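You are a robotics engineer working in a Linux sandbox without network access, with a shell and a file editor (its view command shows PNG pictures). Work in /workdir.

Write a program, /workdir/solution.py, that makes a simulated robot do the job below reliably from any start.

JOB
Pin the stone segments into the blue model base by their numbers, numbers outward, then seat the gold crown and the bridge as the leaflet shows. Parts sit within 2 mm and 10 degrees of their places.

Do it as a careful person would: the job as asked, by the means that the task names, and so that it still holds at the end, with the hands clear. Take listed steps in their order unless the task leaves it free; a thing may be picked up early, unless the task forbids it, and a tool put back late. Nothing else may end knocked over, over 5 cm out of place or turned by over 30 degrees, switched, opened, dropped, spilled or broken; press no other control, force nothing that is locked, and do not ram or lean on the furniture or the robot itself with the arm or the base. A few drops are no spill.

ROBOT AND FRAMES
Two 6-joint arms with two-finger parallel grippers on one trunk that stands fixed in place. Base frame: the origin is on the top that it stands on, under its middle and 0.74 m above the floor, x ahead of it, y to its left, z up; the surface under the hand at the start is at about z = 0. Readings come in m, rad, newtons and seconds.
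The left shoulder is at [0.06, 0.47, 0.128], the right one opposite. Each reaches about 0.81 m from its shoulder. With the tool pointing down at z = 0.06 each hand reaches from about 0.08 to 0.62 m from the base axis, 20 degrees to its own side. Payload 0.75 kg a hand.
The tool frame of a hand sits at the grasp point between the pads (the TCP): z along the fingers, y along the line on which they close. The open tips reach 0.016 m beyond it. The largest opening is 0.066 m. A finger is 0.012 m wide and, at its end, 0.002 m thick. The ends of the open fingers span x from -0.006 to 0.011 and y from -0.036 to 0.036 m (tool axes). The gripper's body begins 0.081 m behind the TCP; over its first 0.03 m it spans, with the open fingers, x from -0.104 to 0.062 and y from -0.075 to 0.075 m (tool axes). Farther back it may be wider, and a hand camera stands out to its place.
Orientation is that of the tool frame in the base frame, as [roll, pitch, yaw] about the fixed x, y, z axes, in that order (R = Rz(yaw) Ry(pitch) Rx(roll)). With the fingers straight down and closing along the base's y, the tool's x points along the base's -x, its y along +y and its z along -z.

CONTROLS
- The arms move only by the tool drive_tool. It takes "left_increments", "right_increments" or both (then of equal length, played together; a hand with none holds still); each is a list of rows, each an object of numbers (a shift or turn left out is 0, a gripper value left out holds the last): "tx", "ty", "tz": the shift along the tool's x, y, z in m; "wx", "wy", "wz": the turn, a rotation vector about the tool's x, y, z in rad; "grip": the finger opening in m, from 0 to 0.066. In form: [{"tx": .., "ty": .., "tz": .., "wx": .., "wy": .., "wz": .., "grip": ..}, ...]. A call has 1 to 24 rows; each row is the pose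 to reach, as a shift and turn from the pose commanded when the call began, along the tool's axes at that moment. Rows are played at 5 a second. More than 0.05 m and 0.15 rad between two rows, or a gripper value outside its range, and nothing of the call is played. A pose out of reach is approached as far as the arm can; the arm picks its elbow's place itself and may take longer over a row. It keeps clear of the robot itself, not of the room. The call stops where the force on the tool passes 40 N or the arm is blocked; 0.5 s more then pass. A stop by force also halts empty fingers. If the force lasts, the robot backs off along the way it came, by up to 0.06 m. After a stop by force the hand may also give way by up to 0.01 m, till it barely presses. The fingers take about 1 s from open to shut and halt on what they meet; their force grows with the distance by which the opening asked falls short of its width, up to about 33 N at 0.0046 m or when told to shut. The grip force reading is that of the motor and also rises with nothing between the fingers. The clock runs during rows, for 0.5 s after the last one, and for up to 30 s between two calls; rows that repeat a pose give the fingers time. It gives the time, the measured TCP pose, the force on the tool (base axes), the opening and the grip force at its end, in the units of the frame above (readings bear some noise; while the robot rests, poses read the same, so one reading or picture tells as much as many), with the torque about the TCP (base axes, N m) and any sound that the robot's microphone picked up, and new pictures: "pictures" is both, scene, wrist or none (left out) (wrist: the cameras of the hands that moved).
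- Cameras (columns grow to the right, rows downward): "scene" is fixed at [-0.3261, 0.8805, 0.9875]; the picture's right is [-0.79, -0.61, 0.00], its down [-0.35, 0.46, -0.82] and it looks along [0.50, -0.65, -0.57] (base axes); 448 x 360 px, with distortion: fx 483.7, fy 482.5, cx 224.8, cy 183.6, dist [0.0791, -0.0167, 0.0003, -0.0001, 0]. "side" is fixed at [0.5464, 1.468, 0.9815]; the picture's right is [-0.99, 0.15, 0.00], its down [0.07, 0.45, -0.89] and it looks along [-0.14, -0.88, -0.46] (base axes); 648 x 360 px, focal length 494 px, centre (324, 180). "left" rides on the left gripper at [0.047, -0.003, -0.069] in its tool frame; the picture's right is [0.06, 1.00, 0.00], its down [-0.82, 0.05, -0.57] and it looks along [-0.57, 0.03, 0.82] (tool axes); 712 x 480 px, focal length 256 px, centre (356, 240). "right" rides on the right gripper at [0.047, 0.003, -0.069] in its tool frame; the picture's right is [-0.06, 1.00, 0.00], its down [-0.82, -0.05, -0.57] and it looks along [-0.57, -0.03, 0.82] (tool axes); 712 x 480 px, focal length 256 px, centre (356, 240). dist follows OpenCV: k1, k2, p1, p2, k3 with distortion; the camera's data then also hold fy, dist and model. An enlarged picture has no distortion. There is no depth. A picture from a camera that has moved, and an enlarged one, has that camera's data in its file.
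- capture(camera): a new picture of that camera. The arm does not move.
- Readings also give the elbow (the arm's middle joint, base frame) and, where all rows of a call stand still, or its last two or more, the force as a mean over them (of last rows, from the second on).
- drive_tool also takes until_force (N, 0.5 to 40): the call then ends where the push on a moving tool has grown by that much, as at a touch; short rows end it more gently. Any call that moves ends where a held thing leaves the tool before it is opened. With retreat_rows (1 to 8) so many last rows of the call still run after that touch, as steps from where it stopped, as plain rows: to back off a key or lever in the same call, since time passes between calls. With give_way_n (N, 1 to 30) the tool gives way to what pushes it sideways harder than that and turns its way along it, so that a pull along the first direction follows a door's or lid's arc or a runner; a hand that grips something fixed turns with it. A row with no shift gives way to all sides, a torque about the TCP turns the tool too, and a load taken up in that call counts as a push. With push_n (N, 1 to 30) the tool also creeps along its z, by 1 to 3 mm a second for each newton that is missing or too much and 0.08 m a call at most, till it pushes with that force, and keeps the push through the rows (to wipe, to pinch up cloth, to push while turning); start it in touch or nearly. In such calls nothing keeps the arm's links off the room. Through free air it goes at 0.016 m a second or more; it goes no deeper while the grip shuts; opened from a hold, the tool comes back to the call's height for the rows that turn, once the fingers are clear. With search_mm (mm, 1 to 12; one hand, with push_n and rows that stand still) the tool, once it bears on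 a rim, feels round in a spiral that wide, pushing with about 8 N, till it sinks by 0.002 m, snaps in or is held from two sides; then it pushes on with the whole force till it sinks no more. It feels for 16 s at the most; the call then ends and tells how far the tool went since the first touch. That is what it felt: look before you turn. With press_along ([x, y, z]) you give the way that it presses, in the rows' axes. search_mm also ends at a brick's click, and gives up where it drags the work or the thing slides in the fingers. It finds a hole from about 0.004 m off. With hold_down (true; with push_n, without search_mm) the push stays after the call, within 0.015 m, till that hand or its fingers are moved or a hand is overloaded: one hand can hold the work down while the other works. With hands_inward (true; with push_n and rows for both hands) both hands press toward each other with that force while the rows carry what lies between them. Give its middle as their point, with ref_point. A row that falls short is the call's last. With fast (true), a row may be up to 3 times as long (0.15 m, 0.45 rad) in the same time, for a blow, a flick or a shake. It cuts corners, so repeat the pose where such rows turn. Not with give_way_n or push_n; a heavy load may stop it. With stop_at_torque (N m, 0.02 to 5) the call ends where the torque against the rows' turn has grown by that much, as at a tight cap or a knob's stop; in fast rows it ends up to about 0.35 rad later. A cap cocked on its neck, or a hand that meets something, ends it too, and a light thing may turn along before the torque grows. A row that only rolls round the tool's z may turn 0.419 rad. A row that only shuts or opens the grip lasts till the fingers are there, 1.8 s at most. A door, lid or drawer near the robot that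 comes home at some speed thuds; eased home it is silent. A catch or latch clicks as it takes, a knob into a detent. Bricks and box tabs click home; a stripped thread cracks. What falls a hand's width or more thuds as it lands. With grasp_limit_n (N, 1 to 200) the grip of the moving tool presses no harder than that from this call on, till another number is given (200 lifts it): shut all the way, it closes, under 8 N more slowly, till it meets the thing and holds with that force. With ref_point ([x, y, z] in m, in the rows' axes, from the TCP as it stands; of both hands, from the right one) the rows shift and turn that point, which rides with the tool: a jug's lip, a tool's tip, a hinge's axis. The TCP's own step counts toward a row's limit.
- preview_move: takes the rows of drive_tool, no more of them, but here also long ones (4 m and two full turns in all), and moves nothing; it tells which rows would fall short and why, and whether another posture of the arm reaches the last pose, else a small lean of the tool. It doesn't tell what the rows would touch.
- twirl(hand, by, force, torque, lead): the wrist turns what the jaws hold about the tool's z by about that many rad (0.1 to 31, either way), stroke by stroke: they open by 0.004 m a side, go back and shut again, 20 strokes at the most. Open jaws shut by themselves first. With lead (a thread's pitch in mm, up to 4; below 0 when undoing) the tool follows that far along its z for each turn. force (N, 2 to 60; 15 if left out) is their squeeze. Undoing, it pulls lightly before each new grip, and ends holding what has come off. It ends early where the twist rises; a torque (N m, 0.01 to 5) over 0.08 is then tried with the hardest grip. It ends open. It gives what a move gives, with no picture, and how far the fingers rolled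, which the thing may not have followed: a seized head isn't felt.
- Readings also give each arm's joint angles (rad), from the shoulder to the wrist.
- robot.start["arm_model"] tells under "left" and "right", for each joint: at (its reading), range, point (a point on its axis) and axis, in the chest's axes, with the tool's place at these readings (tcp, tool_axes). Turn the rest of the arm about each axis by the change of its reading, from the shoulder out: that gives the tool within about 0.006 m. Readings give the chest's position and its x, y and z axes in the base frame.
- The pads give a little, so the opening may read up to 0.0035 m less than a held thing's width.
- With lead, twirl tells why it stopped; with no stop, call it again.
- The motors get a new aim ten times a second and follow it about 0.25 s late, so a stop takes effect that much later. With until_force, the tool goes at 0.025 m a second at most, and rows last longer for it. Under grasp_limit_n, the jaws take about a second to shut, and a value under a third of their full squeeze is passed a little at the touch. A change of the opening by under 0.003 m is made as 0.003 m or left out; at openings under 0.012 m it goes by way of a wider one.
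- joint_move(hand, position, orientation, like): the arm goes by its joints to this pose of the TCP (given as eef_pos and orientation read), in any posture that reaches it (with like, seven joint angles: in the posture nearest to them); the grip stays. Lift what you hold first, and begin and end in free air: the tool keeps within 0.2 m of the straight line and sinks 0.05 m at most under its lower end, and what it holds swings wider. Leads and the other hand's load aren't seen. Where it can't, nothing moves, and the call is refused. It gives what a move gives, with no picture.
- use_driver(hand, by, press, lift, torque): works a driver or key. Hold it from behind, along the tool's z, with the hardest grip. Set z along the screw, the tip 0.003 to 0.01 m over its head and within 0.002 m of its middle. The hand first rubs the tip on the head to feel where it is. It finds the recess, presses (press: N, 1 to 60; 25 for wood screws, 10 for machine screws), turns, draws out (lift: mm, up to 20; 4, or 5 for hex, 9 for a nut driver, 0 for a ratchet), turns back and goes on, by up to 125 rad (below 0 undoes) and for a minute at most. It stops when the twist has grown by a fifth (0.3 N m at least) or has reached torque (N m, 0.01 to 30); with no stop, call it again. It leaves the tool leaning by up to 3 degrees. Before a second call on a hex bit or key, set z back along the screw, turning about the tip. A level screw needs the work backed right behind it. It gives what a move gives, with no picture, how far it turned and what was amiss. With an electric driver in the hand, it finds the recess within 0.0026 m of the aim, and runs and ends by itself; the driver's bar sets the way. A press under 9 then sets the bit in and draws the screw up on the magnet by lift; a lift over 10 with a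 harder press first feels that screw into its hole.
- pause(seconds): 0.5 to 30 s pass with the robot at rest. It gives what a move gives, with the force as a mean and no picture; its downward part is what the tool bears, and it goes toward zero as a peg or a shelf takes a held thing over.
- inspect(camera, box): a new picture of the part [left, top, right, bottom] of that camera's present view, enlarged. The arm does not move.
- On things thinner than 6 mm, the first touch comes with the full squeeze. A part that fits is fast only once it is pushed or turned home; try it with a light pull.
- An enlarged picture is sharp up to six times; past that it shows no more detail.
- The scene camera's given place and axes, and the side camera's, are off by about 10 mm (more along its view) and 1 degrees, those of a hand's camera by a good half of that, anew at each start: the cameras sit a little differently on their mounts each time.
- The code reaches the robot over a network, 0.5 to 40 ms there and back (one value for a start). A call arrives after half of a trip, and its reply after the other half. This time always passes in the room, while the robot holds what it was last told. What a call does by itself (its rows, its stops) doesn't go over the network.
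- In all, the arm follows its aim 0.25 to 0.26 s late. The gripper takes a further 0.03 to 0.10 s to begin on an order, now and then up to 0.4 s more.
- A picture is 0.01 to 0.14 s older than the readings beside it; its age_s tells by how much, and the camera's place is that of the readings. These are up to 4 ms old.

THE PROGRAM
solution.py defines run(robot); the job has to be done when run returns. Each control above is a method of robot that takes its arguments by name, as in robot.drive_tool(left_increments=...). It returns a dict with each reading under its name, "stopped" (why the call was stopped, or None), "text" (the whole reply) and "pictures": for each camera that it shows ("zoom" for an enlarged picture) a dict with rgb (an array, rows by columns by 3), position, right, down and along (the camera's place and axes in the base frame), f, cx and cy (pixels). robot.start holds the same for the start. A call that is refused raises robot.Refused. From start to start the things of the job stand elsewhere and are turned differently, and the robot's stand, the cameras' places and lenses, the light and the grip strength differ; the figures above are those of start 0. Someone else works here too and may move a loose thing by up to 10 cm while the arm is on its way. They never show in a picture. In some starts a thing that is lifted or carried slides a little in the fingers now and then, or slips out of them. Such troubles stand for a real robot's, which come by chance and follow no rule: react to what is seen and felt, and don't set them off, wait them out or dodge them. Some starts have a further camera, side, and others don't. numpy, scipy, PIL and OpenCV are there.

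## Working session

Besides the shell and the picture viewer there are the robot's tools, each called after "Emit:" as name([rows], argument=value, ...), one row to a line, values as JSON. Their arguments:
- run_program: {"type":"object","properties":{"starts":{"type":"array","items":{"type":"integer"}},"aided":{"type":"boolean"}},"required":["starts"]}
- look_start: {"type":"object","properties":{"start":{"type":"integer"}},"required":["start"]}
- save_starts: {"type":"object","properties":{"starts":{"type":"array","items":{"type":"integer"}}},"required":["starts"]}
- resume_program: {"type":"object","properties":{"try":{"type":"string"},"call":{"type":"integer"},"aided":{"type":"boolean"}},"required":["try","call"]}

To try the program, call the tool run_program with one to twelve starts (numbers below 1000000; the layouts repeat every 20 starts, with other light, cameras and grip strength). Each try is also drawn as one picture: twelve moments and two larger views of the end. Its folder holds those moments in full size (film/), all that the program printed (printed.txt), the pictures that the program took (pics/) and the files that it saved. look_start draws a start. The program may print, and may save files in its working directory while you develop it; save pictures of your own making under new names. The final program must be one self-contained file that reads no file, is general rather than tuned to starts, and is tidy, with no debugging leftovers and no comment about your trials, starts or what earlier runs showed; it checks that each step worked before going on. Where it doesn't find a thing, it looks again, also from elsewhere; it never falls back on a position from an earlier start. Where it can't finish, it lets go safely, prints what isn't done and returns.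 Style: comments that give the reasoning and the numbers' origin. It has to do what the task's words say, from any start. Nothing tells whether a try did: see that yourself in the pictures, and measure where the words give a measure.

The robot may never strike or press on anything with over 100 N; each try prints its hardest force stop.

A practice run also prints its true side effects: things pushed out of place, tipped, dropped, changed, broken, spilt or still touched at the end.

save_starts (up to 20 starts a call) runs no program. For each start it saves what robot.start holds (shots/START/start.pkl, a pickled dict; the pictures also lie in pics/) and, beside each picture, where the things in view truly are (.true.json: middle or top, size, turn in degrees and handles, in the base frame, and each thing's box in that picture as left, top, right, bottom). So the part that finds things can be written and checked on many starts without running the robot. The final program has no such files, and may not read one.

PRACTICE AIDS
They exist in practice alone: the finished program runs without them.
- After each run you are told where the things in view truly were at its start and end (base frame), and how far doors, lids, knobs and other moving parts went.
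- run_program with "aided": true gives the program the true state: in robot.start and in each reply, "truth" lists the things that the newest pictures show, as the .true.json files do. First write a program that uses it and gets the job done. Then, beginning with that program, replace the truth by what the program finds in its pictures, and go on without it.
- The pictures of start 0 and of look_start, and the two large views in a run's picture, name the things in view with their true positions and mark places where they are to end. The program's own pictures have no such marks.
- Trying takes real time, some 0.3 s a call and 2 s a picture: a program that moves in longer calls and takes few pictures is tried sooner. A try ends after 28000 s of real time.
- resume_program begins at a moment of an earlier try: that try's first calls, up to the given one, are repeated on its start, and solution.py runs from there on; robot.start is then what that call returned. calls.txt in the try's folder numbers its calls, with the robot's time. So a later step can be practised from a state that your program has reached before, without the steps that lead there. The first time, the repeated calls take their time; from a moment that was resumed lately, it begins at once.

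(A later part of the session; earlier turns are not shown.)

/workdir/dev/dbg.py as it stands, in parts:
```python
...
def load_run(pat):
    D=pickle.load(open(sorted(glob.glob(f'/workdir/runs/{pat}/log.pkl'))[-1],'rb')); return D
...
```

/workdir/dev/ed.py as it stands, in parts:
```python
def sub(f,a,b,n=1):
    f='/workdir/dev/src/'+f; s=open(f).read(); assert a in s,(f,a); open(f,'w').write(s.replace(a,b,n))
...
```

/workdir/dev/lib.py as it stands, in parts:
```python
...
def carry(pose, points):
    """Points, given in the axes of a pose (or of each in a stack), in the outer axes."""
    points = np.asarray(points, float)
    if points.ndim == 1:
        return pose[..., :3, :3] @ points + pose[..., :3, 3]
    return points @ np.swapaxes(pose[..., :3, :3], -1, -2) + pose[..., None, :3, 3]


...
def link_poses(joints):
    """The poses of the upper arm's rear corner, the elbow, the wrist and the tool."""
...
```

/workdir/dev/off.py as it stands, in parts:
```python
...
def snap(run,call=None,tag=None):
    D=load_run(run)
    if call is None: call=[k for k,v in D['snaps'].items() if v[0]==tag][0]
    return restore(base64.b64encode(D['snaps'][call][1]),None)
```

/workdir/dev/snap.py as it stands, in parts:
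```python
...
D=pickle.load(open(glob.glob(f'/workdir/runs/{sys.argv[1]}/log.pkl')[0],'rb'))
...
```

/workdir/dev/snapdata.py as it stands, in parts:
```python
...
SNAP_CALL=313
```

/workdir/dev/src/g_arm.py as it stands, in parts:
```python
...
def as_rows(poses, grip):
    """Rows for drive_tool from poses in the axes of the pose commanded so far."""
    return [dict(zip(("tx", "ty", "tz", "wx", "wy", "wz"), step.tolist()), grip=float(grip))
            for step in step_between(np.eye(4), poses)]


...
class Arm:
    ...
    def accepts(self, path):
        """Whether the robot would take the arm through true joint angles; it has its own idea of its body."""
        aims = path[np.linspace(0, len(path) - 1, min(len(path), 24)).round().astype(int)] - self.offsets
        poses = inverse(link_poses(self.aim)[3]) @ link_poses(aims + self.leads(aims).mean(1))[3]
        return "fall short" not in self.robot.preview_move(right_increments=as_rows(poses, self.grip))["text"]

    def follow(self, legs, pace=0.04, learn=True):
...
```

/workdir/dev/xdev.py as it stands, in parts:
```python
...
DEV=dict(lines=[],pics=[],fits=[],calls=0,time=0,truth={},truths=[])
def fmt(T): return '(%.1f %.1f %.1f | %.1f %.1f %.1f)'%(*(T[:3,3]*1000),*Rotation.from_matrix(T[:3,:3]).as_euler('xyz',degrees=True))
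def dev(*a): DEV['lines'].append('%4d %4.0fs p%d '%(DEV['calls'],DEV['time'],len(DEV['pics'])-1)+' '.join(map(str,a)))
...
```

```bash
cd /workdir/dev; cat src/n_handling.py src/o_job.py xdev.py y1.py y3.py snap.py off.py sm.py lg.sh
```

```text
# ---------------------------------------------------------------------------
# Picking up and putting in
# ---------------------------------------------------------------------------

PIN_LENGTH = -PIN[-1][2] * MM
STUMP_HEIGHT = 4.2 * MM
LEVEL = (0.3 * DEG, 0.3 * DEG)      # how well the calibration tells the level


def depth_of(name):
    return PIN_LENGTH if name in SEGMENTS else STUMP_HEIGHT


class Handler:
    """Moves parts from place to place."""

    def __init__(self, scout):
        self.scout, self.mover, self.arm, self.scene = scout, scout.mover, scout.arm, scout.scene
        self.held = None        # the name of the part in the hand
        self.in_hand = None     # its Fit in the hand's axes

    def seats(self, name):
        return [Place(ON_BASE[name] @ turn("z", half), self.scene.base, depth_of(name))
                for half in ((0, np.pi) if name == "crown" else (0,))]

    def rack_places(self, name):
        scene = self.scene
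        places = [Place(slot @ turn("z", half), rack, PIN_LENGTH)
                  for rack in scene.racks for slot in rack.shape.slots for half in (0, np.pi) if name in SEGMENTS]
        others = list(scene.parts.values()) + scene.spots
        return [place for place in places if clearances(place.pose[None, :3, 3] + (0, 0, 5 * MM), others)[0] > 12 * MM]

    def table_places(self, name):
        # A segment would not stay standing on its pin.
        steady = rests(name)[1:] if name in SEGMENTS else rests(name)
        return [Place(shift(*point, 0) @ turn("z", yaw) @ rest)
                for point in self.scene.free for yaw in np.arange(8) * np.pi / 4 for rest in steady]

    def plan(self, name):
        """The grip (pose and width) for a part, and the Place to take it to next."""
        grips, start, ignore = grips_for(name), None, []
        if self.held:
            grips += Grips(inverse(self.in_hand.pose)[None], np.array([self.arm.opening + SQUEEZE]), np.zeros(1))
        else:
            part = self.scene.parts[name]
            start, ignore = Place(part.pose), [part]
            # What lies on the table shows its height there better than the calibration does.
            foot = carry(part.pose, part.shape.corners)[:, 2].min()
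            if foot < 3 * MM:
                start = Place(shift(0, 0, -foot) @ part.pose)
        racks, table = self.rack_places(name), self.table_places(name)
        for stops, overlooked, limit in ((racks, [], 6.5), (racks + table, [], 20), (racks + table, self.scene.clutter, np.inf)):
            cost, grip, place = Route(self.mover, grips, start, self.seats(name), stops, ignore + overlooked).first_step()
            if cost < limit:
                dev(" plan", name, "cost %.1f" % cost, "tilt %d" % (np.arccos(-grips.poses[grip][2, 2]) / DEG), "w %.0f" % (grips.widths[grip] / MM), "to", "table" if place.holder is None else "base" if place.holder is self.scene.base else "rack")  # dev
                return grips.poses[grip], grips.widths[grip], place
        raise Trouble("there is no way to take it to its place")

    def pick(self, name, grip, width):
        arm, part = self.arm, self.scene.parts[name]
        arm.set_grip(width + SPARE_OPENING)
        self.mover.travel(raised(part.pose @ grip, HOVER))
        self.scout.measure(part, spread(1.0 * MM, 2 * DEG))
        hand = part.pose @ grip
        arm.settle(raised(hand, 3 * MM), shift(*FINGER_TIP), 1.0 * MM)
        # A fingertip may come to rest on the table here, which says nothing about the joints.
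        arm.slide(hand, learn=False)
        expected = inverse(arm.pose) @ part.pose
        arm.set_grip(0, grasp_limit_n=20)
        dev(" grip %.1f of %.1f" % (arm.opening / MM, width / MM), arm.reply["right_grasp_force"])  # dev
        del self.scene.parts[name]
        self.scene.spots.append(Thing(SPOT, shift(*part.middle[:2], 0)))
        # The pads give by up to 3.5 mm.
        if not -4.5 * MM < arm.opening - width < 2.5 * MM:
            arm.set_grip(width + SPARE_OPENING)
            arm.slide(raised(hand, HOVER))
            raise Trouble("the fingers have missed it")
        self.scene.spots.pop()
        # The fingers centre it between them.
        expected[1, 3] -= (expected @ grip)[1, 3]
        self.hold(name, Fit(expected, spread(0.8 * MM, 3 * DEG)))
        arm.slide(raised(arm.pose, HOVER))
        self.measure_load()

    def hold(self, name, fit):
        self.held, self.in_hand = name, fit
        self.arm.load = carry(fit.pose, PARTS[name].corners) if name else np.zeros((0, 3))

    @property
    def load(self):
        return Thing(PARTS[self.held], self.arm.pose @ self.in_hand.pose)

    def measure_load(self):
        """Finds how the part sits between the fingers; it may have slid or swung along their faces."""
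        arm, shape, last = self.arm, PARTS[self.held], self.in_hand
        prior = Fit(last.pose, last.cov + spread(np.array([0.4, 0.15, 0.4]) * MM, np.array([0.6, 1.5, 0.6]) * DEG))
        fit = self.scout.sighting(shape, seen_from(inverse(arm.pose), prior), self.scene.solids)
        if fit.match < 0.8:
            view = self.scout.view_of(carry(arm.pose, FINGER_TIP), 22 * MM, [])
            doubt = spread(np.array([2, 0.4, 2]) * MM, np.array([2, 5, 2]) * DEG)
            poses = shift(*FINGER_TIP) @ turn("y", np.arange(-90, 91, 9) * DEG) @ shift(*-FINGER_TIP) @ last.pose
            fit = max((Guess(self.held, seen_from(inverse(arm.pose), Fit(pose, doubt))).weigh([view]) for pose in poses),
                      key=lambda guess: guess.score).fit
            dev("  swung", round(fit.match, 2), fmt(inverse(arm.pose @ last.pose) @ fit.pose))  # dev
            if fit.match < 0.7:
                raise Trouble("the part does not show between the fingers")
        self.hold(self.held, seen_from(arm.pose, fit))
        distance, angle = gap_between(last.pose, self.in_hand.pose)
        if distance > 2.5 * MM or angle > 6 * DEG:
            raise NoWay("it has slid in the fingers")

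    def hand_for(self, place, x=0.0, y=0.0, z=0.0):
        """The hand's pose that has the part so far beside (in its own axes) and above a place."""
        return shift(0, 0, z) @ place.pose @ shift(x, y, 0) @ inverse(self.in_hand.pose)

    def offset(self, place):
        """Where the held part's leading end is, against where it is to be, in the place's axes."""
        end = np.array([0, 0, -place.depth if self.held in SEGMENTS else 0])
        return carry(inverse(place.pose) @ self.load.pose, end) - end

    def put(self, place):
        arm, name = self.arm, self.held
        # Its neighbour is a millimetre away, so a segment comes down a little to the other side.
        aside = -1.2 * MM if place.holder is self.scene.base and name in SEGMENTS else 0
        self.mover.travel(self.hand_for(place, x=aside, z=HOVER))
        self.measure_load()
        if place.holder is None:
            arm.slide(self.hand_for(place, z=4 * MM))
            arm.slide(self.hand_for(place), learn=False)
        else:
            self.scout.measure(place.holder, spread(2.5 * MM, (*LEVEL, 2 * DEG)), [self.load])
            arm.slide(self.hand_for(place, x=aside, z=place.depth + 2.5 * MM))
            self.insert(place)
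        self.release(place)

    def insert(self, place):
        """Lowers the held part into its place; where it lands on the rim, it tries beside that."""
        arm, depth = self.arm, place.depth
        end = shift(0, 0, -depth if self.held in SEGMENTS else 0)
        snapshot((self, place), "insert %s" % self.held)  # dev
        drift = np.zeros(2)
        # The taper catches from about 0.8 mm off across the pin, which is also what pictures may err by.
        for attempt, x in enumerate(np.array([0, 0.8, -0.8, 0, 1.5, -1.5, 0.6, -0.6, 2.2, -2.2]) * MM):
            if attempt % 3 == 0:
                self.scout.measure(place.holder, spread(0.6 * MM, (*LEVEL, 0.5 * DEG)), [self.load])
                self.measure_load()
            ok = arm.settle(self.hand_for(place, x, 0, depth + 1.8 * MM), self.in_hand.pose @ end, np.array([0.5, 0.8, 1.0]) * MM, tries=4)
            dev("  over", ok, (self.offset(place) / MM).round(1))  # dev
            arm.slide(self.hand_for(place, *((x, 0) - drift), depth - 3.5 * MM), learn=False)
            dev("  in", (self.offset(place) / MM).round(1), arm.reply["right_ft_force"])  # dev
            drift += 0.5 * (self.offset(place)[:2] - (x, 0))
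            if self.offset(place)[2] < depth - 1.5 * MM:
                arm.slide(self.hand_for(place, *self.offset(place)[:2] / 2, place.slack - 1 * MM), learn=False)
                dev("  down", (self.offset(place) / MM).round(1), arm.reply["right_ft_force"])  # dev
                self.measure_load()
                dev("  seen", (self.offset(place) / MM).round(1))  # dev
                if self.offset(place)[2] < place.slack + 1.5 * MM:
                    return
            arm.slide(self.hand_for(place, x, 0, depth + 2 * MM))
        raise Trouble("it does not go in")

    def release(self, place):
        arm, name = self.arm, self.held
        part = Part(PARTS[name], place.pose, holder=place.holder)
        self.hold(None, None)
        way = joints_for(np.array([raised(arm.pose, height) for height in (0, 5 * MM, 13 * MM)]))
        openings = arm.opening + np.array([1.0, 0.75, 0.55]) * SPARE_OPENING
        arm.set_grip(next((opening for opening in openings if self.mover.room(way, opening) > 0), openings[-1]))
        self.scene.parts[name] = part
        arm.slide(raised(arm.pose, HOVER))
        self.scout.measure(part, spread(1.5 * MM, 3 * DEG))
        dev("  left", fmt(inverse(place.pose) @ part.pose))  # dev
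        # A slot places a part better than one picture does.
        distance, angle = error_of(name, part.pose, place.pose)
        if place.holder and distance < 1.5 * MM and angle < 4 * DEG:
            part.pose = place.pose

    def suits(self, place):
        """Whether the grip, as it has turned out, leaves the hand room at a place."""
        hand, width = self.hand_for(place, z=place.slack), self.arm.opening + SQUEEZE
        return room_to_work(self.mover, hand, width, SPARE_OPENING / 2, []) > -1.2 * MM

    def install(self, name):
        """Takes a part to its seat, changing the grip on the way if need be."""
        place = None
        for _ in range(12):
            try:
                if not self.held:
                    grip, width, place = self.plan(name)
                    self.pick(name, grip, width)
                if not place or not self.suits(place):
                    place = self.plan(name)[2]
                self.put(place)
                if place.holder is self.scene.base:
                    return
            except NoWay as reason:
                dev("NOWAY", reason)  # dev
                print(f"Planning anew for {name}: {reason}.")
        raise Trouble("no grip suits its place")


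# ---------------------------------------------------------------------------
# The job
# ---------------------------------------------------------------------------

class Job:
    def __init__(self, robot):
        self.arm, self.scene = Arm(robot), Scene()
        self.mover = Mover(self.arm, self.scene)
        self.scout = Scout(self.mover)
        self.handler = Handler(self.scout)
        self.stale = True       # the table has to be mapped anew

    def recover(self, trouble):
        arm, self.stale = self.arm, True
        if self.handler.held and arm.has_lost_load():
            self.handler.hold(None, None)
        for name, part in list(self.scene.parts.items()):
            if isinstance(trouble, Lost) and part is trouble.thing:
                del self.scene.parts[name]
        if not self.handler.held:
            arm.set_grip(max(arm.opening, 0.025))

    def work(self):
        for attempt in range(4):
            try:
                if not self.scene.base:
                    self.scout.calibrate()
                if self.stale:
                    self.scout.explore(0.5 * np.sin(2.4 * attempt))
                    self.stale = False
                dev(sorted(map(str, self.scene.parts)))  # dev
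                for name in PARTS:
                    if name not in self.scene.seated:
                        dev("==", name)  # dev
                        snapshot(self, "install %s" % name)  # dev
                        if name not in self.scene.parts and name != self.handler.held:
                            raise Trouble("it has not been found")
                        self.handler.install(name)
                return
            except Trouble as trouble:
                dev("TROUBLE", trouble)  # dev
                snapshot((self, trouble.args), "trouble")  # dev
                self.recover(trouble)
import pickle, time, traceback
np.set_printoptions(precision=2, suppress=True, linewidth=200)
DEV=dict(lines=[],pics=[],fits=[],calls=0,time=0,truth={},truths=[])
def fmt(T): return '(%.1f %.1f %.1f | %.1f %.1f %.1f)'%(*(T[:3,3]*1000),*Rotation.from_matrix(T[:3,:3]).as_euler('xyz',degrees=True))
def dev(*a): DEV['lines'].append('%4d %4.0fs p%d '%(DEV['calls'],DEV['time'],len(DEV['pics'])-1)+' '.join(map(str,a)))
def shape_name(s):
    for k,v in [*PARTS.items(),('base',BASE_FACE),('BASE',BASE),('rack0',RACKS[0]),('rack1',RACKS[1]),('stand',STAND),('spot',SPOT)]:
        if v is s: return k
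    return 'hand'
def devfit(picture,shape,prior,fit,blockers):
    DEV['fits'].append(dict(pic=len(DEV['pics'])-1,shape=shape_name(shape),prior=(prior.pose,prior.cov),fit=(fit.pose,fit.cov,fit.match,fit.count),blockers=[(shape_name(b.shape),b.pose) for b in blockers]))
    dev('    fit',shape_name(shape),'m%.2f n%d'%(fit.match,fit.count),fmt(inverse(prior.pose)@fit.pose))
_look=Arm.look
def look(self,points=None):
    p=_look(self,points)
    DEV['pics'].append(dict(jpg=cv2.imencode('.jpg',p.raw,[1,96,cv2.IMWRITE_JPEG_SAMPLING_FACTOR,cv2.IMWRITE_JPEG_SAMPLING_FACTOR_444])[1],f=p.f,cx=p.centre[0]+.5,cy=p.centre[1]+.5,reading=p.reading,opening=p.opening,pose=p.pose,hand=p.hand,call=DEV['calls']))
    return p
Arm.look=look
class Tap:
    def __init__(s,R): s.R=R; s.start=R.start; s.take(R.start)
    def take(s,r):
        DEV['time']=r.get('time_s',DEV['time'])
        if r.get('truth'): DEV['truths'].append((DEV['calls'],r['truth']))
        if r.get('sound') or r.get('sounds'): dev('SOUND',r.get('sound') or r.get('sounds'))
        return r
    def __getattr__(s,n):
        def call(**k):
            DEV['calls']+=1; return s.take(getattr(s.R,n)(**k))
        return call
def save(scout):
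    A=scout.arm; S=scout.scene
    DEV.update(given=A.given_camera,camera=A.camera,offsets=A.offsets,tint=scout.tint,wall=S.wall,free=S.free,things=[(shape_name(t.shape),t.pose,t.shape.corners) for t in S.things])
    pickle.dump(DEV,open('log.pkl','wb')); open('dev.txt','w').write('\n'.join(DEV['lines'])+'\n')
import io, base64, zlib
def known_objects():
    K={('s',k):v for k,v in [*PARTS.items(),('base',BASE_FACE),('BASE',BASE),('rack0',RACKS[0]),('rack1',RACKS[1]),('stand',STAND),('spot',SPOT)]}
    K.update({('c',c.__name__):c for c in (Scout,Handler,Mover,Arm,Scene,Part,Thing,Fit,Shape,Loft,Place,Picture)}); 
    if 'Job' in globals(): K['c','Job']=Job
    return K
def snapshot(obj,tag):
    ids={id(v):k for k,v in known_objects().items()}
    class P(pickle.Pickler):
        def persistent_id(s,o):
            if isinstance(o,Tap): return ('robot',0)
            if isinstance(o,ConvexHull): return ('none',0)
            if isinstance(o,np.ndarray) and o.dtype==np.uint8 and o.size>100000: return ('img',o.shape)
            return ids.get(id(o))
    b=io.BytesIO(); P(b).dump(obj); DEV.setdefault('snaps',{})[DEV['calls']]=(tag,zlib.compress(b.getvalue())); dev('SNAP',tag)
def restore(text,robot):
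    K=known_objects()
    class U(pickle.Unpickler):
        def persistent_load(s,k): return robot if k[0]=='robot' else None if k[0]=='none' else np.zeros(k[1],np.uint8) if k[0]=='img' else K[k]
    return U(io.BytesIO(zlib.decompress(base64.b64decode(text)))).load()
_follow=Arm.follow
def follow(self,legs,pace=0.04,learn=True):
    r0,a0,l0=self.reading,self.aim,self.learnt.copy()
    try: _follow(self,legs,pace,learn)
    finally: DEV.setdefault('moves',[]).append(dict(call=DEV['calls'],start=r0,aim0=a0,path=np.vstack(legs)-self.offsets,end=self.reading,aim=self.aim,learnt=l0,learn=learn,pace=pace,force=self.reply['right_ft_force'],grip=self.grip))
Arm.follow=follow
def run(robot):
    robot=Tap(robot); park_left_arm(robot); J=Job(robot)
    try: J.work()
    except Exception: dev(traceback.format_exc()[-700:])
    finally: save(J.scout)
    print(len(J.scene.seated),'seated;',sum('TROUBLE' in l for l in DEV['lines']),'troubles')
def run(robot):
    robot=Tap(robot); J=restore(SNAP,robot); DEV['calls']=SNAP_CALL
    if isinstance(J,tuple): J=J[0]; J.recover(Trouble())
    else: J.stale=False
    try: J.work()
    except Exception: dev(traceback.format_exc()[-700:])
    finally: save(J.scout)
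    print(len(J.scene.seated),'seated;',sum('TROUBLE' in l for l in DEV['lines']),'troubles')
"""python3 snap.py RUN CALL -> snapdata.py"""
import pickle,sys,base64,glob
D=pickle.load(open(glob.glob(f'/workdir/runs/{sys.argv[1]}/log.pkl')[0],'rb'))
if len(sys.argv)<3: print({k:v[0] for k,v in D['snaps'].items()})
else: open('snapdata.py','w').write('SNAP=%r\nSNAP_CALL=%s\n'%(base64.b64encode(D['snaps'][int(sys.argv[2])][1]).decode(),sys.argv[2]))
"""offline access to snapshots"""
from dbg import *
import lib
exec(open('/workdir/dev/xdev.py').read().split('_look=Arm.look')[0].replace('def fmt','def _fmt').replace('def dev(','def _dev(').replace('def devfit(','def _devfit('))
_x=open('/workdir/dev/xdev.py').read(); exec('class Tap: pass\n'+_x[_x.index('import io, base64'):_x.index('_follow=Arm.follow')])
def snap(run,call=None,tag=None):
    D=load_run(run)
    if call is None: call=[k for k,v in D['snaps'].items() if v[0]==tag][0]
    return restore(base64.b64encode(D['snaps'][call][1]),None)
"""compact summary of runs: python3 sm.py 022 [start]"""
import sys,glob,re
for f in sorted(glob.glob(f'/workdir/runs/{sys.argv[1]}_start{sys.argv[2] if len(sys.argv)>2 else "*"}/dev.txt'),key=lambda f:int(re.findall(r'start(\d+)',f)[0])):
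    out=f.split('/')[-2]+':'; L=open(f).read().split('\n'); n=0
    for l in L:
        m=re.match(r' *(\d+) +(\d+)s p(-?\d+) (.*)',l)
        if not m:
            if l.strip(): out+='\n   '+l[:160]
            continue
        c,t,p,x=m.groups(); w=x.split()
        if x.startswith('=='): out+=f' |{w[1]}@{c}'
        elif x.startswith(' plan'): out+=f' {w[-1][0].upper()}{w[3]}/{w[5]}'
        elif x.startswith('  in'): n+=1
        elif x.startswith('  left'):
            v=[float(a) for a in re.findall(r'-?\d+\.\d',x)]; out+=(f'x{n}' if n>1 else '')+('' if max(map(abs,v[:3]))<1.3 and max(map(abs,v[3:]))<4 else '~%.0f/%.0f'%(max(map(abs,v[:3])),max(map(abs,v[3:])))); n=0
        elif x.startswith(('TROUBLE','NOWAY','  swung','SOUND','Trace','CHECK')): out+=f' [{c} p{p} {x.strip()[:70]}]'; n=0
        elif x.startswith('survey'): out+=' S('+','.join(w[1:4])+')'
        elif x.startswith("['") and x.count(',')<10: out+=' have '+x.replace("'",'').replace(' ','')
    print(out,f'END {c} {t}s')
#!/bin/bash
# lg.sh RUN [from-line-pattern]: the dev log without the fits
grep -v -e "  fit" -e " view" -e SNAP /workdir/runs/$1/dev.txt | cut -c1-${2:-130}
```

```bash
cd /workdir/dev; cat build.py ed.py dbg.py vw.py mv.py; python3 sm.py 022; ls /workdir/runs/022_start0 /workdir/shots/0
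```

```text
import sys,glob,os,re
d=os.path.dirname(os.path.abspath(__file__))
src=''.join(open(f).read() for f in sorted(glob.glob(d+'/src/*.py')))
open(d+'/lib.py','w').write(src+'\ndef dev(*a): print(*a)\ndef devfit(*a): pass\ndef snapshot(*a): pass\n')
if len(sys.argv)>1:
    if sys.argv[1]=='final': src=''.join(l for l in src.splitlines(True) if not l.rstrip().endswith('# dev'))
    extra=''.join('\n\n'+open(f).read() for f in sys.argv[1:] if f!='final')
    open(d+'/../solution.py','w').write(src+extra)
def sub(f,a,b,n=1):
    f='/workdir/dev/src/'+f; s=open(f).read(); assert a in s,(f,a); open(f,'w').write(s.replace(a,b,n))
def between(f,a,b,new):
    """replace from the start of a up to (not including) b"""
    f='/workdir/dev/src/'+f; s=open(f).read(); i=s.index(a); j=s.index(b,i+1) if b else len(s); open(f,'w').write(s[:i]+new+s[j:])
from lib import *
import pickle, json, glob, time
from mont import mont
np.set_printoptions(precision=3, suppress=True, linewidth=200)
def given_pose(c):
    M=np.stack([c['right'],c['down'],c['along']],1); u,s,vt=np.linalg.svd(M); T=np.eye(4); T[:3,:3]=u@vt; T[:3,3]=c['position']; return T
def tool_of(r):
    T=shift(*r['right_eef_pos']); T[:3,:3]=Rotation.from_euler('xyz',r['right_orientation']).as_matrix(); return T
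def show(pic,gamma=0.75):
    im=pic.rgb/max(np.percentile(pic.rgb,99.5),30); return np.ascontiguousarray((255*np.clip(im,0,1)**gamma).astype(np.uint8)[...,::-1])
def draw(im,pic,shape,pose,blockers=(),col=(255,0,0)):
    s=EdgeSearch(pic,shape,pose,blockers)
    for u in s.pixels: cv2.circle(im,(int(round(u[0]*4)),int(round(u[1]*4))),4,col,-1,cv2.LINE_AA,2)
    return im
def fmt(T): return '(%7.1f %7.1f %6.1f | %6.1f %6.1f %6.1f)'%(*(T[:3,3]*1000),*Rotation.from_matrix(T[:3,:3]).as_euler('xyz',degrees=True))
def load_run(pat):
    D=pickle.load(open(sorted(glob.glob(f'/workdir/runs/{pat}/log.pkl'))[-1],'rb')); return D
def pic_of(l,D,offsets=None,camera=None):
    offsets=D.get('offsets',np.zeros(6)) if offsets is None else offsets; camera=D.get('camera',D['given']) if camera is None else camera
    p=Picture(l,link_poses(l['reading']+offsets)[3]@camera); p.reading=l['reading']; p.opening=l['opening']; p.hand=link_poses(l['reading']+offsets)[3]; return p
"""python3 vw.py RUN cols scale pic... : pictures of a run with the fits drawn (prefix r = raw)."""
from dbg import *
import sys
def shape_of(n,opening=0.02):
    return {**PARTS,'base':BASE_FACE,'BASE':BASE,'rack0':RACKS[0],'rack1':RACKS[1],'stand':STAND,'spot':SPOT}.get(n) or hand_shape(round(opening,3))
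def picture(D,i):
    l=dict(D['pics'][i]); l['rgb']=cv2.imdecode(l['jpg'],1); p=Picture(l,l['pose']); p.reading,p.opening,p.hand=l['reading'],l['opening'],l['hand']; return p
def blockers_of(f,p): return [Thing(shape_of(n,p.opening),T) for n,T in f['blockers']]
if __name__=='__main__':
    D=load_run(sys.argv[1]); ims=[]; labels=[]
    for a in sys.argv[4:]:
        i=int(a.lstrip('r')); p=picture(D,i); im=show(p)
        if a[0]!='r':
            for f in D['fits']:
                if f['pic']==i: draw(im,p,shape_of(f['shape']),f['fit'][0],blockers_of(f,p))
        ims.append(im); labels.append(i)
    cv2.imwrite('/tmp/m.png',mont(ims,int(sys.argv[2]),float(sys.argv[3]),labels))
from dbg import *
import sys
D=load_run(sys.argv[1]); a,b=int(sys.argv[2]),int(sys.argv[3])
np.set_printoptions(precision=1,suppress=True,linewidth=220)
tip=lambda q: carry(link_poses(q+D['offsets'])[3],FINGER_TIP)*1000
for m in D['moves']:
    if a<=m['call']<=b:
        g=m['path'][-1]
        print(m['call'],'step',tip(g)-tip(m['start']),'err',tip(m['end'])-tip(g),'z %.1f'%tip(m['end'])[2],'dq',(g-m['start'])*1000,'eq',(m['end']-g)*1000,'F',m['force'])
022_start0: S(2,1,10) have [1,3,4,5,6,7,8,9,bridge,crown] |1@118 T4.5/89~2/1 B1.2/55 |2@166 [166 p43 TROUBLE it has not been found] S(2,1,2) |2@197 [197 p52 TROUBLE there is no way to take it to its place] S(2,1,0) |2@223 R5.2/55x3 B0.9/11 [267 p65 NOWAY there is no clear way] B0.9/11 |3@293 B0.0/0 [310 p77 swung 0.88 (-0.6 -0.3 -1.9 | -1.5 0.1 -0.1)] |4@322 B0.9/11 [336 p84 NOWAY there is no clear way] R3.9/12 B0.9/11 [356 p90 NOWAY there is no clear way] B0.9/0 [361 p90 NOWAY there is no clear way] B1.0/25 [366 p90 NOWAY there is no clear way] B1.1/35 [380 p92 NOWAY there is no clear way] R4.0/34 [384 p92 NOWAY there is no clear way] R4.0/34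 [388 p92 NOWAY there is no clear way] R4.0/34 [392 p92 NOWAY there is no clear way] R4.0/34 B0.9/11 |5@433 B0.9/11 [448 p110 swung 0.57 (0.8 0.1 -0.2 | -1.5 6.1 -3.0)] [448 p110 TROUBLE the part does not show between the fingers] S(2,1,4) have [1,2,3,4,6,7,8,9,bridge,crown] |5@475 B0.0/11 [479 p121 swung 0.91 (4.7 -0.2 1.7 | -1.4 -3.2 -4.7)] [479 p121 NOWAY it has slid in the fingers] |6@494 B0.8/0 [509 p131 swung 0.82 (2.5 -0.1 -0.1 | -0.5 -0.8 -0.2)] [509 p131 NOWAY it has slid in the fingers] |7@523 T11.0/89 [541 p139 NOWAY there is no clear way] [541 p139 TROUBLE there is no way to take it to its place] END 541 670s
022_start1: S(2,1,10) have [1,2,3,4,5,6,8,9,bridge,crown] |1@148 R4.7/55x6~1/1 B0.5/0 |2@220 R5.3/47 B0.9/11 |3@273 B0.0/0 [290 p71 swung 0.83 (-0.0 0.0 0.0 | -0.0 0.2 -0.0)]x2 |4@307 B0.9/11 [320 p80 swung 0.83 (0.1 -0.4 -2.4 | -1.5 0.2 -0.5)] |5@331 B0.9/0 |6@353 B0.8/25 |7@381 [381 p101 TROUBLE it has not been found] S(2,1,1) |7@405 T11.7/90 [419 p109 TROUBLE the fingers have missed it] S(2,1,1) |7@443 [443 p116 TROUBLE there is no way to take it to its place] [454 p118 TROUBLE a row fell short] END 454 596s
/workdir/runs/022_start0:
calls.txt
dev.txt
film
film.png
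log.pkl
pics
printed.txt
solution.py

/workdir/shots/0:
pics
start.pkl
```

View /workdir/start0/pics/000_scene.png

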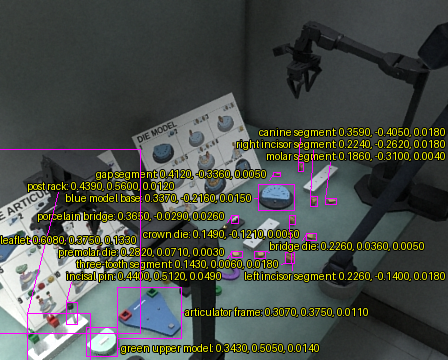

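```bash
cd /workdir/dev; sed -n '258,270p;330,338p' /workdir/runs/022_start0/calls.txt | cut -c1-260; python3 snap.py 022_start0
```

```text
258 354.0 s drive_tool
259 354.0 s inspect
260 355.2 s drive_tool
261 356.9 s drive_tool
262 356.9 s inspect
263 359.4 s drive_tool
264 359.5 s preview_move
265 359.5 s preview_move
266 359.6 s preview_move
267 359.6 s preview_move
268 361.9 s drive_tool
269 362.0 s preview_move
270 366.3 s drive_tool
330 437.8 s drive_tool
331 439.7 s drive_tool
332 439.7 s inspect
333 439.8 s preview_move
334 439.8 s preview_move
335 439.9 s preview_move
336 439.9 s preview_move
337 441.1 s preview_move
338 446.2 s drive_tool
{118: 'install 1', 156: 'insert 1', 166: 'trouble', 197: 'trouble', 223: 'install 2', 242: 'insert 2', 282: 'insert 2', 293: 'install 3', 312: 'insert 3', 322: 'install 4', 341: 'insert 4', 397: 'insert 4', 423: 'insert 4', 433: 'install 5', 448: 'trouble', 475: 'install 5', 484: 'insert 5', 494: 'install 6', 514: 'insert 6', 523: 'install 7', 541: 'trouble'}
```

```bash
cd /workdir/dev; python3 - <<'E'
from ed import *
sub('g_arm.py','''        return "fall short" not in self.robot.preview_move(right_increments=as_rows(poses, self.grip))["text"]
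''','''        text = self.robot.preview_move(right_increments=as_rows(poses, self.grip))["text"]
        if "fall short" in text: dev("PREVIEW", text[:600], "\\n", np.round(aims[[0, len(aims) // 2, -1]], 2).tolist())  # dev
        return "fall short" not in text
''')
E
python3 snap.py 022_start0 322; python3 build.py xdev.py snapdata.py y3.py; cat y3.py | head -3; ls /workdir/runs | tail -5
```

```text
def run(robot):
    robot=Tap(robot); J=restore(SNAP,robot); DEV['calls']=SNAP_CALL
    if isinstance(J,tuple): J=J[0]; J.recover(Trouble())
019_start1
020_start0
021_start0
022_start0
022_start1
```

```bash
cd /workdir/dev; python3 - <<'E'
s=open('xdev.py').read()
s=s.replace("DEV['calls']+=1; return","DEV['calls']+=1\n            if DEV['calls']>DEV.get('limit',1e9): raise RuntimeError('limit')\n            return")
open('xdev.py','w').write(s)
s=open('snap.py').read()
s=s.replace("SNAP_CALL=%s\\n'%(base64.b64encode(D['snaps'][int(sys.argv[2])][1]).decode(),sys.argv[2]))","SNAP_CALL=%s\\nDEV[\"limit\"]=SNAP_CALL+%s\\n'%(base64.b64encode(D['snaps'][int(sys.argv[2])][1]).decode(),sys.argv[2],(sys.argv+['9999'])[3]))")
open('snap.py','w').write(s)
E
python3 snap.py 022_start0 322 45; tail -2 snapdata.py | cut -c1-100; python3 build.py xdev.py snapdata.py y3.py
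```

```text
SNAP_CALL=322
DEV["limit"]=SNAP_CALL+45
```

Emit:
resume_program(try="022_start0", call=322, aided=true)

```text
start 0: the program ran to its end; ended at 483 s after 45 calls; force stops 0; side effects: dm die4 is still touched; picture: runs/023_start0/film.png
truly, at the start (base frame, m): blue model base middle [0.337, -0.216, 0.015], turned 28.0 degrees; molar segment middle [0.186, -0.31, 0.004], turned 135.0 degrees; crown die middle [0.149, -0.121, 0.005], turned -75.0 degrees; three-tooth segment middle [0.143, 0.006, 0.018], turned -173.0 degrees; left incisor segment middle [0.226, -0.14, 0.018], turned 178.0 degrees; right incisor segment middle [0.224, -0.262, 0.018], turned -103.0 degrees; canine segment middle [0.359, -0.405, 0.018], turned -76.0 degrees; premolar die middle [0.282, 0.071, 0.003], turned -34.0 degrees; gap segment middle [0.412, -0.336, 0.005], turned 123.0 degrees; bridge die middle [0.226, 0.036, 0.005], turned 141.0 degrees; porcelain bridge middle [0.365, -0.029, 0.026], turned -91.0 degrees; incisal pin middle [0.44, 0.512, 0.049], turned -90.0 degrees; green upper model middle [0.343, 0.505, 0.014], turned -90.0 degrees; post rack middle [0.439, 0.56, 0.012], turned -90.0 degrees; leaflet middle [0.608, 0.375, 0.133], turned -90.0 degrees; articulator frame middle [0.307, 0.375, 0.011], turned -90.0 degrees
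truly, at the end (base frame, m): blue model base middle [0.337, -0.216, 0.015], turned 28.0 degrees; molar segment middle [0.306, -0.215, 0.036], turned -57.0 degrees; crown die middle [0.312, -0.223, 0.035], turned -51.0 degrees; three-tooth segment middle [0.324, -0.234, 0.037], turned -34.0 degrees; left incisor segment middle [0.341, -0.239, 0.065], turned 1.0 degrees; right incisor segment middle [0.224, -0.262, 0.018], turned -103.0 degrees; canine segment middle [0.359, -0.405, 0.018], turned -76.0 degrees; premolar die middle [0.282, 0.071, 0.003], turned -34.0 degrees; bridge die middle [0.226, 0.036, 0.005], turned 141.0 degrees; porcelain bridge middle [0.365, -0.029, 0.026], turned -91.0 degrees; die rack middle [0.268, -0.395, 0.009], turned -90.0 degrees; die rack middle [0.269, -0.035, 0.009], turned -90.0 degrees; incisal pin middle [0.44, 0.512, 0.049], turned -90.0 degrees; crown stand middle [0.365, -0.007, 0.013], turned -91.0 degrees; leaflet middle [0.583, -0.122, 0.133], turned -97.0 degrees; green upper model middle [0.343, 0.505, 0.014], turned -90.0 degrees
Planning anew for 4: there is no clear way.
3 seated; 0 troubles
```

```bash
cd /workdir/dev; grep -A12 PREVIEW ../runs/023_start0/dev.txt | cut -c1-700 | head -50
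```

```text
 333  440s p1 PREVIEW right hand would fall short: row 22, 23, 24 (row 22: joint 6 at its end (1 is at the shoulder); short by 0.001 m and 0.785 rad; another posture of the arm reaches the last pose) 
 [[1.2, 0.14, 1.98, -0.26, 1.0, 1.37], [0.9, 0.15, 1.81, -0.05, 1.28, -0.71], [0.6, 0.25, 1.75, 0.13, 1.35, -2.71]]
 334  440s p1 PREVIEW right hand would fall short: row 22, 23, 24 (row 22: joint 6 at its end (1 is at the shoulder); short by 0.002 m and 0.785 rad; another posture of the arm reaches the last pose) 
 [[1.2, 0.14, 1.98, -0.26, 1.0, 1.37], [0.9, 0.01, 1.86, -0.04, 1.34, -0.71], [0.6, 0.25, 1.75, 0.13, 1.35, -2.71]]
 335  440s p1 PREVIEW right hand would fall short: row 22, 23, 24 (row 22: joint 6 at its end (1 is at the shoulder); short by 0.002 m and 0.785 rad; another posture of the arm reaches the last pose) 
 [[1.2, 0.14, 1.98, -0.26, 1.0, 1.37], [0.9, -0.13, 1.92, -0.02, 1.39, -0.71], [0.6, 0.25, 1.75, 0.13, 1.35, -2.71]]
 336  440s p1 PREVIEW right hand would fall short: row 22, 23, 24 (row 22: joint 6 at its end (1 is at the shoulder); short by 0.001 m and 0.663 rad; another posture of the arm reaches the last pose) 
 [[1.2, 0.14, 1.98, -0.26, 1.0, 1.37], [0.9, 0.12, 1.76, -0.05, 1.36, -0.72], [0.6, 0.25, 1.75, 0.13, 1.35, -2.71]]
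 336  440s p1 NOWAY there is no clear way
 336  440s p1  plan 4 cost 3.9 tilt 12 w 17 to rack
 339  447s p2     fit 4 m0.92 n220 (-0.0 0.0 0.0 | 0.0 0.0 -0.0)
 340  447s p3     fit rack1 m1.00 n160 (-0.6 1.3 1.0 | -0.0 0.0 -0.2)
 341  449s p3 SNAP insert 4
 342  449s p4     fit rack1 m1.00 n130 (-0.0 0.0 -0.2 | 0.0 0.0 0.1)
 343  449s p5     fit 4 m0.91 n220 (0.0 0.0 -0.0 | 0.0 -0.0 -0.0)
 345  451s p5   over True [ 0.  0. 13.]
 346  453s p5   in [-0.8  1.7 10. ] [-1.1, 0.3, 5.6]
 348  456s p5   over True [ 0.5 -0.3 12.9]
 349  457s p5   in [1.  0.1 8.5] [-1.2, 1.1, -0.3]
```

```bash
cd /workdir/dev
awk '$1>=381' ../runs/022_start1/dev.txt | cut -c1-420; python3 vw.py 022_start1 2 0.8 r107 109 r115 r118
```

```text
 381  485s p101     fit 6 m0.99 n212 (0.1 0.5 0.1 | 1.1 -0.2 0.1)
 381  485s p101   left (0.1 0.5 0.1 | 1.1 -0.2 0.1)
 381  485s p101 == 7
 381  485s p101 SNAP install 7
 381  485s p101 TROUBLE it has not been found
 381  485s p101 SNAP trouble
 398  500s p106 survey 2 1 1 4 3 -0.578
 401  507s p107  view 7 [0.97] 7 False
 405  514s p108  view 7 [0.97 0.9 ] 999 True
 405  514s p108 ['1', '2', '3', '4', '5', '6', '7', '8', '9', 'bridge', 'crown']
 405  514s p108 == 7
 405  514s p108 SNAP install 7
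 405  514s p108  plan 7 cost 11.7 tilt 90 w 16 to table
 410  531s p109     fit 7 m0.98 n260 (0.9 0.3 -0.1 | 0.0 -0.5 1.1)
 417  542s p109  grip 0.0 of 16.2 23.2
 419  545s p109 TROUBLE the fingers have missed it
 419  545s p109 SNAP trouble
 436  562s p114 survey 2 1 1 3 3 -0.578
 439  570s p115  view 7 [0.97] 7 False
 443  578s p116  view 7 [0.97 0.91] 999 True
 443  578s p116 ['1', '2', '3', '4', '5', '6', '7', '8', '9', 'bridge', 'crown']
 443  578s p116 == 7
 443  578s p116 SNAP install 7
 443  578s p116 TROUBLE there is no way to take it to its place
 443  578s p116 SNAP trouble
 454  596s p118 STOP [ 1.09  0.75  0.41 -0.15  1.95  0.62] [ 1.1   0.8   0.34 -0.16  1.99  0.62] ["right joints allow a turn about the tool's z of: [2.443, -3.665]"]
 454  596s p118 TROUBLE a row fell short
 454  596s p118 SNAP trouble
```

View /tmp/m.png

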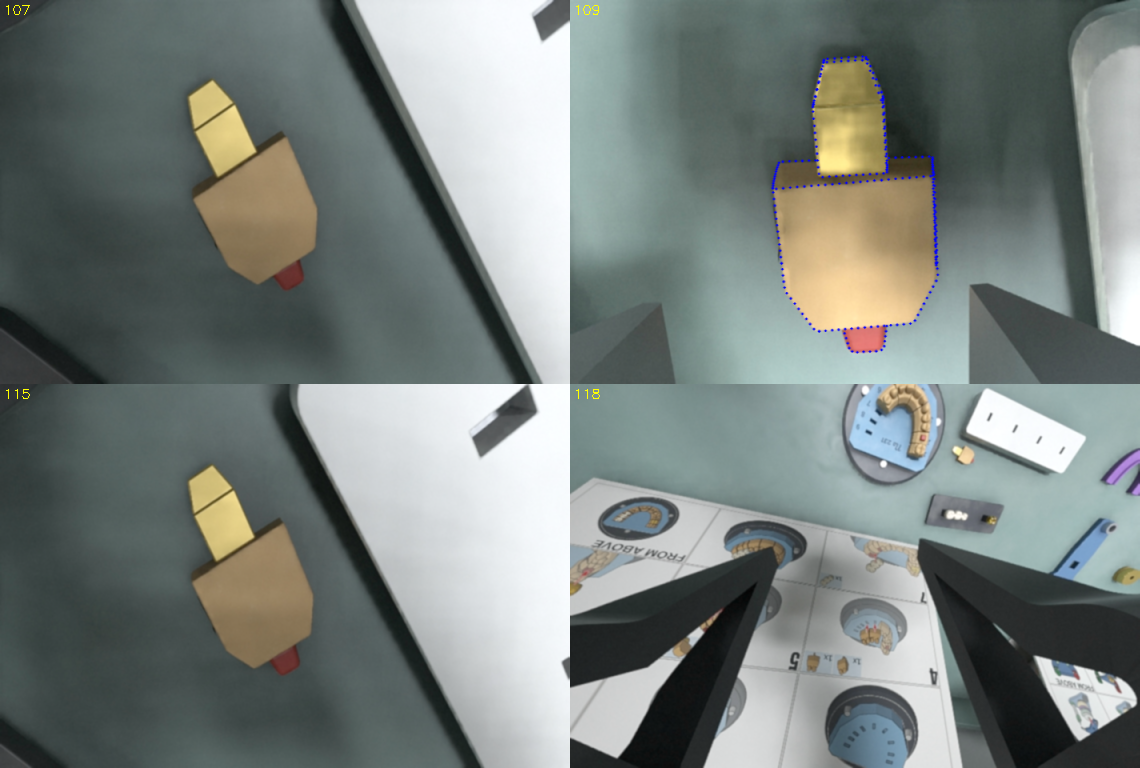

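```bash
cd /workdir/dev; python3 mv.py 022_start1 409 419; python3 - <<'E'
from off import *
J=snap('022_start1',405); p=J.scene.parts[7]; print(fmt(p.pose), carry(p.pose,p.shape.corners)[:,2].min()*1000)
D=load_run('022_start1')
for f in D['fits']:
    if f['pic']==109: print(fmt(f['fit'][0]), carry(f['fit'][0],p.shape.corners)[:,2].min()*1000, np.sqrt(np.diag(f['fit'][1]))*1000)
print(fmt(J.scene.base.pose),[fmt(r.pose) for r in J.scene.racks])
m=[m for m in D['moves'] if 414<=m['call']<=417]
for x in m: print(x['call'],fmt(link_poses(x['end']+D['offsets'])[3]))
for c,t in D['truths']:
    if c in (410,436,439): print(c,[(e['name'],e.get('middle')) for e in t if 'premolar' in e['name'] or 'base' in e['name']])
E
```

```text
409 step [ -5.7  -3.7 -18. ] err [ 2.8 -3.1 -0.8] z 34.4 dq [ 244.8 -414.2  621.7 -574.7 -771.2 1948.5] eq [-7.5  1.6  0.3 -2.7  3.9  0.6] F [0.2, -0.1, 0.0]
411 step [ -1.1   2.8 -25.3] err [ 2.1 -2.4  0.9] z 10.0 dq [ -2.4  48.1  10.3  17.3 -48.9 -15.2] eq [-7.1 -4.8  5.1  1.3 -1.8 -5.2] F [0.9, 1.8, 0.4]
412 step [-2.1  2.4 -0.9] err [ 1.5 -3.2 -0.7] z 8.5 dq [ 7.1  4.8 -5.1 -1.3  1.8  5.2] eq [-6.1 -1.5  5.2 -0.7  0.8 -2.6] F [-1.7, -3.6, 0.1]
413 step [-1.5  3.2  0.7] err [ 0.9 -1.3 -1.1] z 8.1 dq [ 6.1  1.5 -5.2  0.7 -0.8  2.6] eq [-2.3  1.9  0.7 -2.   0.4  1.8] F [-1.9, -3.1, -0.9]
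414 step [-0.9  1.3  1.1] err [-0.4  0.1 -1.3] z 7.8 dq [ 2.3 -1.9 -0.7  2.  -0.4 -1.8] eq [ 0.7  1.4  2.6 -0.1 -4.3  3.4] F [0.3, -0.1, -1.5]
415 step [ 0.4 -0.1  1.3] err [ 0.3  0.6 -0.3] z 8.8 dq [-0.7 -1.4 -2.6  0.1  4.3 -3.4] eq [-0.2  1.  -0.6  1.  -2.7  1.8] F [0.9, 2.1, -1.1]
416 step [-0.2 -0.6 -2.7] err [0.6 0.2 1.5] z 7.6 dq [ 0.   3.7  3.5 -1.1 -5.  -1.7] eq [-0.8 -1.3 -3.2 -0.   3.8 -0.5] F [1.0, 1.8, 0.5]
419 step [-2.9  0.2 26.5] err [-0.3  0.3 -1.4] z 34.7 dq [  4.9 -38.9 -30.9   2.8  74.6  -0.1] eq [ 0.9  4.2 -1.9 -0.1  0.8 -0.7] F [-0.7, 0.0, -1.9]
(  309.3   -86.3    3.2 |   89.1  -87.0  174.0) -0.36202285540757295
(  309.5   -86.5    4.2 |  103.6  -88.0  159.5) 0.34057506393101206 [0.03 0.09 0.24 7.6  8.15 2.48]
(  308.5  -172.6   30.0 |    0.0    0.0  -89.1) ['(  273.5  -389.4   19.4 |    0.1    0.2   91.0)', '(  266.1   -27.0   18.0 |    0.0    0.0   91.9)']
414 (  309.8   -75.3   23.0 | -178.1   -0.4  -97.1)
415 (  310.4   -74.8   24.1 | -178.1   -0.3  -97.1)
416 (  310.8   -75.2   22.8 | -178.1   -0.4  -96.9)
410 [('blue model base', None), ('premolar die', None)]
436 [('blue model base', None), ('premolar die', None)]
439 [('blue model base', None), ('premolar die', None)]
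```

```bash
cd /workdir/dev; awk '$1>=433 && $1<=448' ../runs/022_start0/dev.txt | cut -c1-150;  python3 vw.py 022_start0 3 0.55 107 108 109 r110 r121 r131
```

```text
 433  531s p106     fit 4 m0.98 n235 (-0.1 -0.2 0.1 | -0.0 0.1 -0.5)
 433  531s p106   left (-0.1 -0.2 0.1 | -0.0 0.1 -0.5)
 433  531s p106 == 5
 433  531s p106 SNAP install 5
 433  531s p106  plan 5 cost 0.9 tilt 11 w 16 to base
 437  538s p107     fit 5 m0.99 n286 (-0.3 -0.4 0.4 | -0.3 0.2 -0.3)
 441  544s p107  grip 15.8 of 16.2 18.6
 443  546s p108     fit 5 m0.96 n236 (0.0 0.8 -0.0 | 2.0 -0.3 0.2)
 447  553s p109     fit 5 m0.51 n222 (0.3 0.3 0.5 | -0.2 -0.1 -0.1)
 448  553s p110   swung 0.57 (0.8 0.1 -0.2 | -1.5 6.1 -3.0)
 448  553s p110 TROUBLE the part does not show between the fingers
 448  553s p110 SNAP trouble
```

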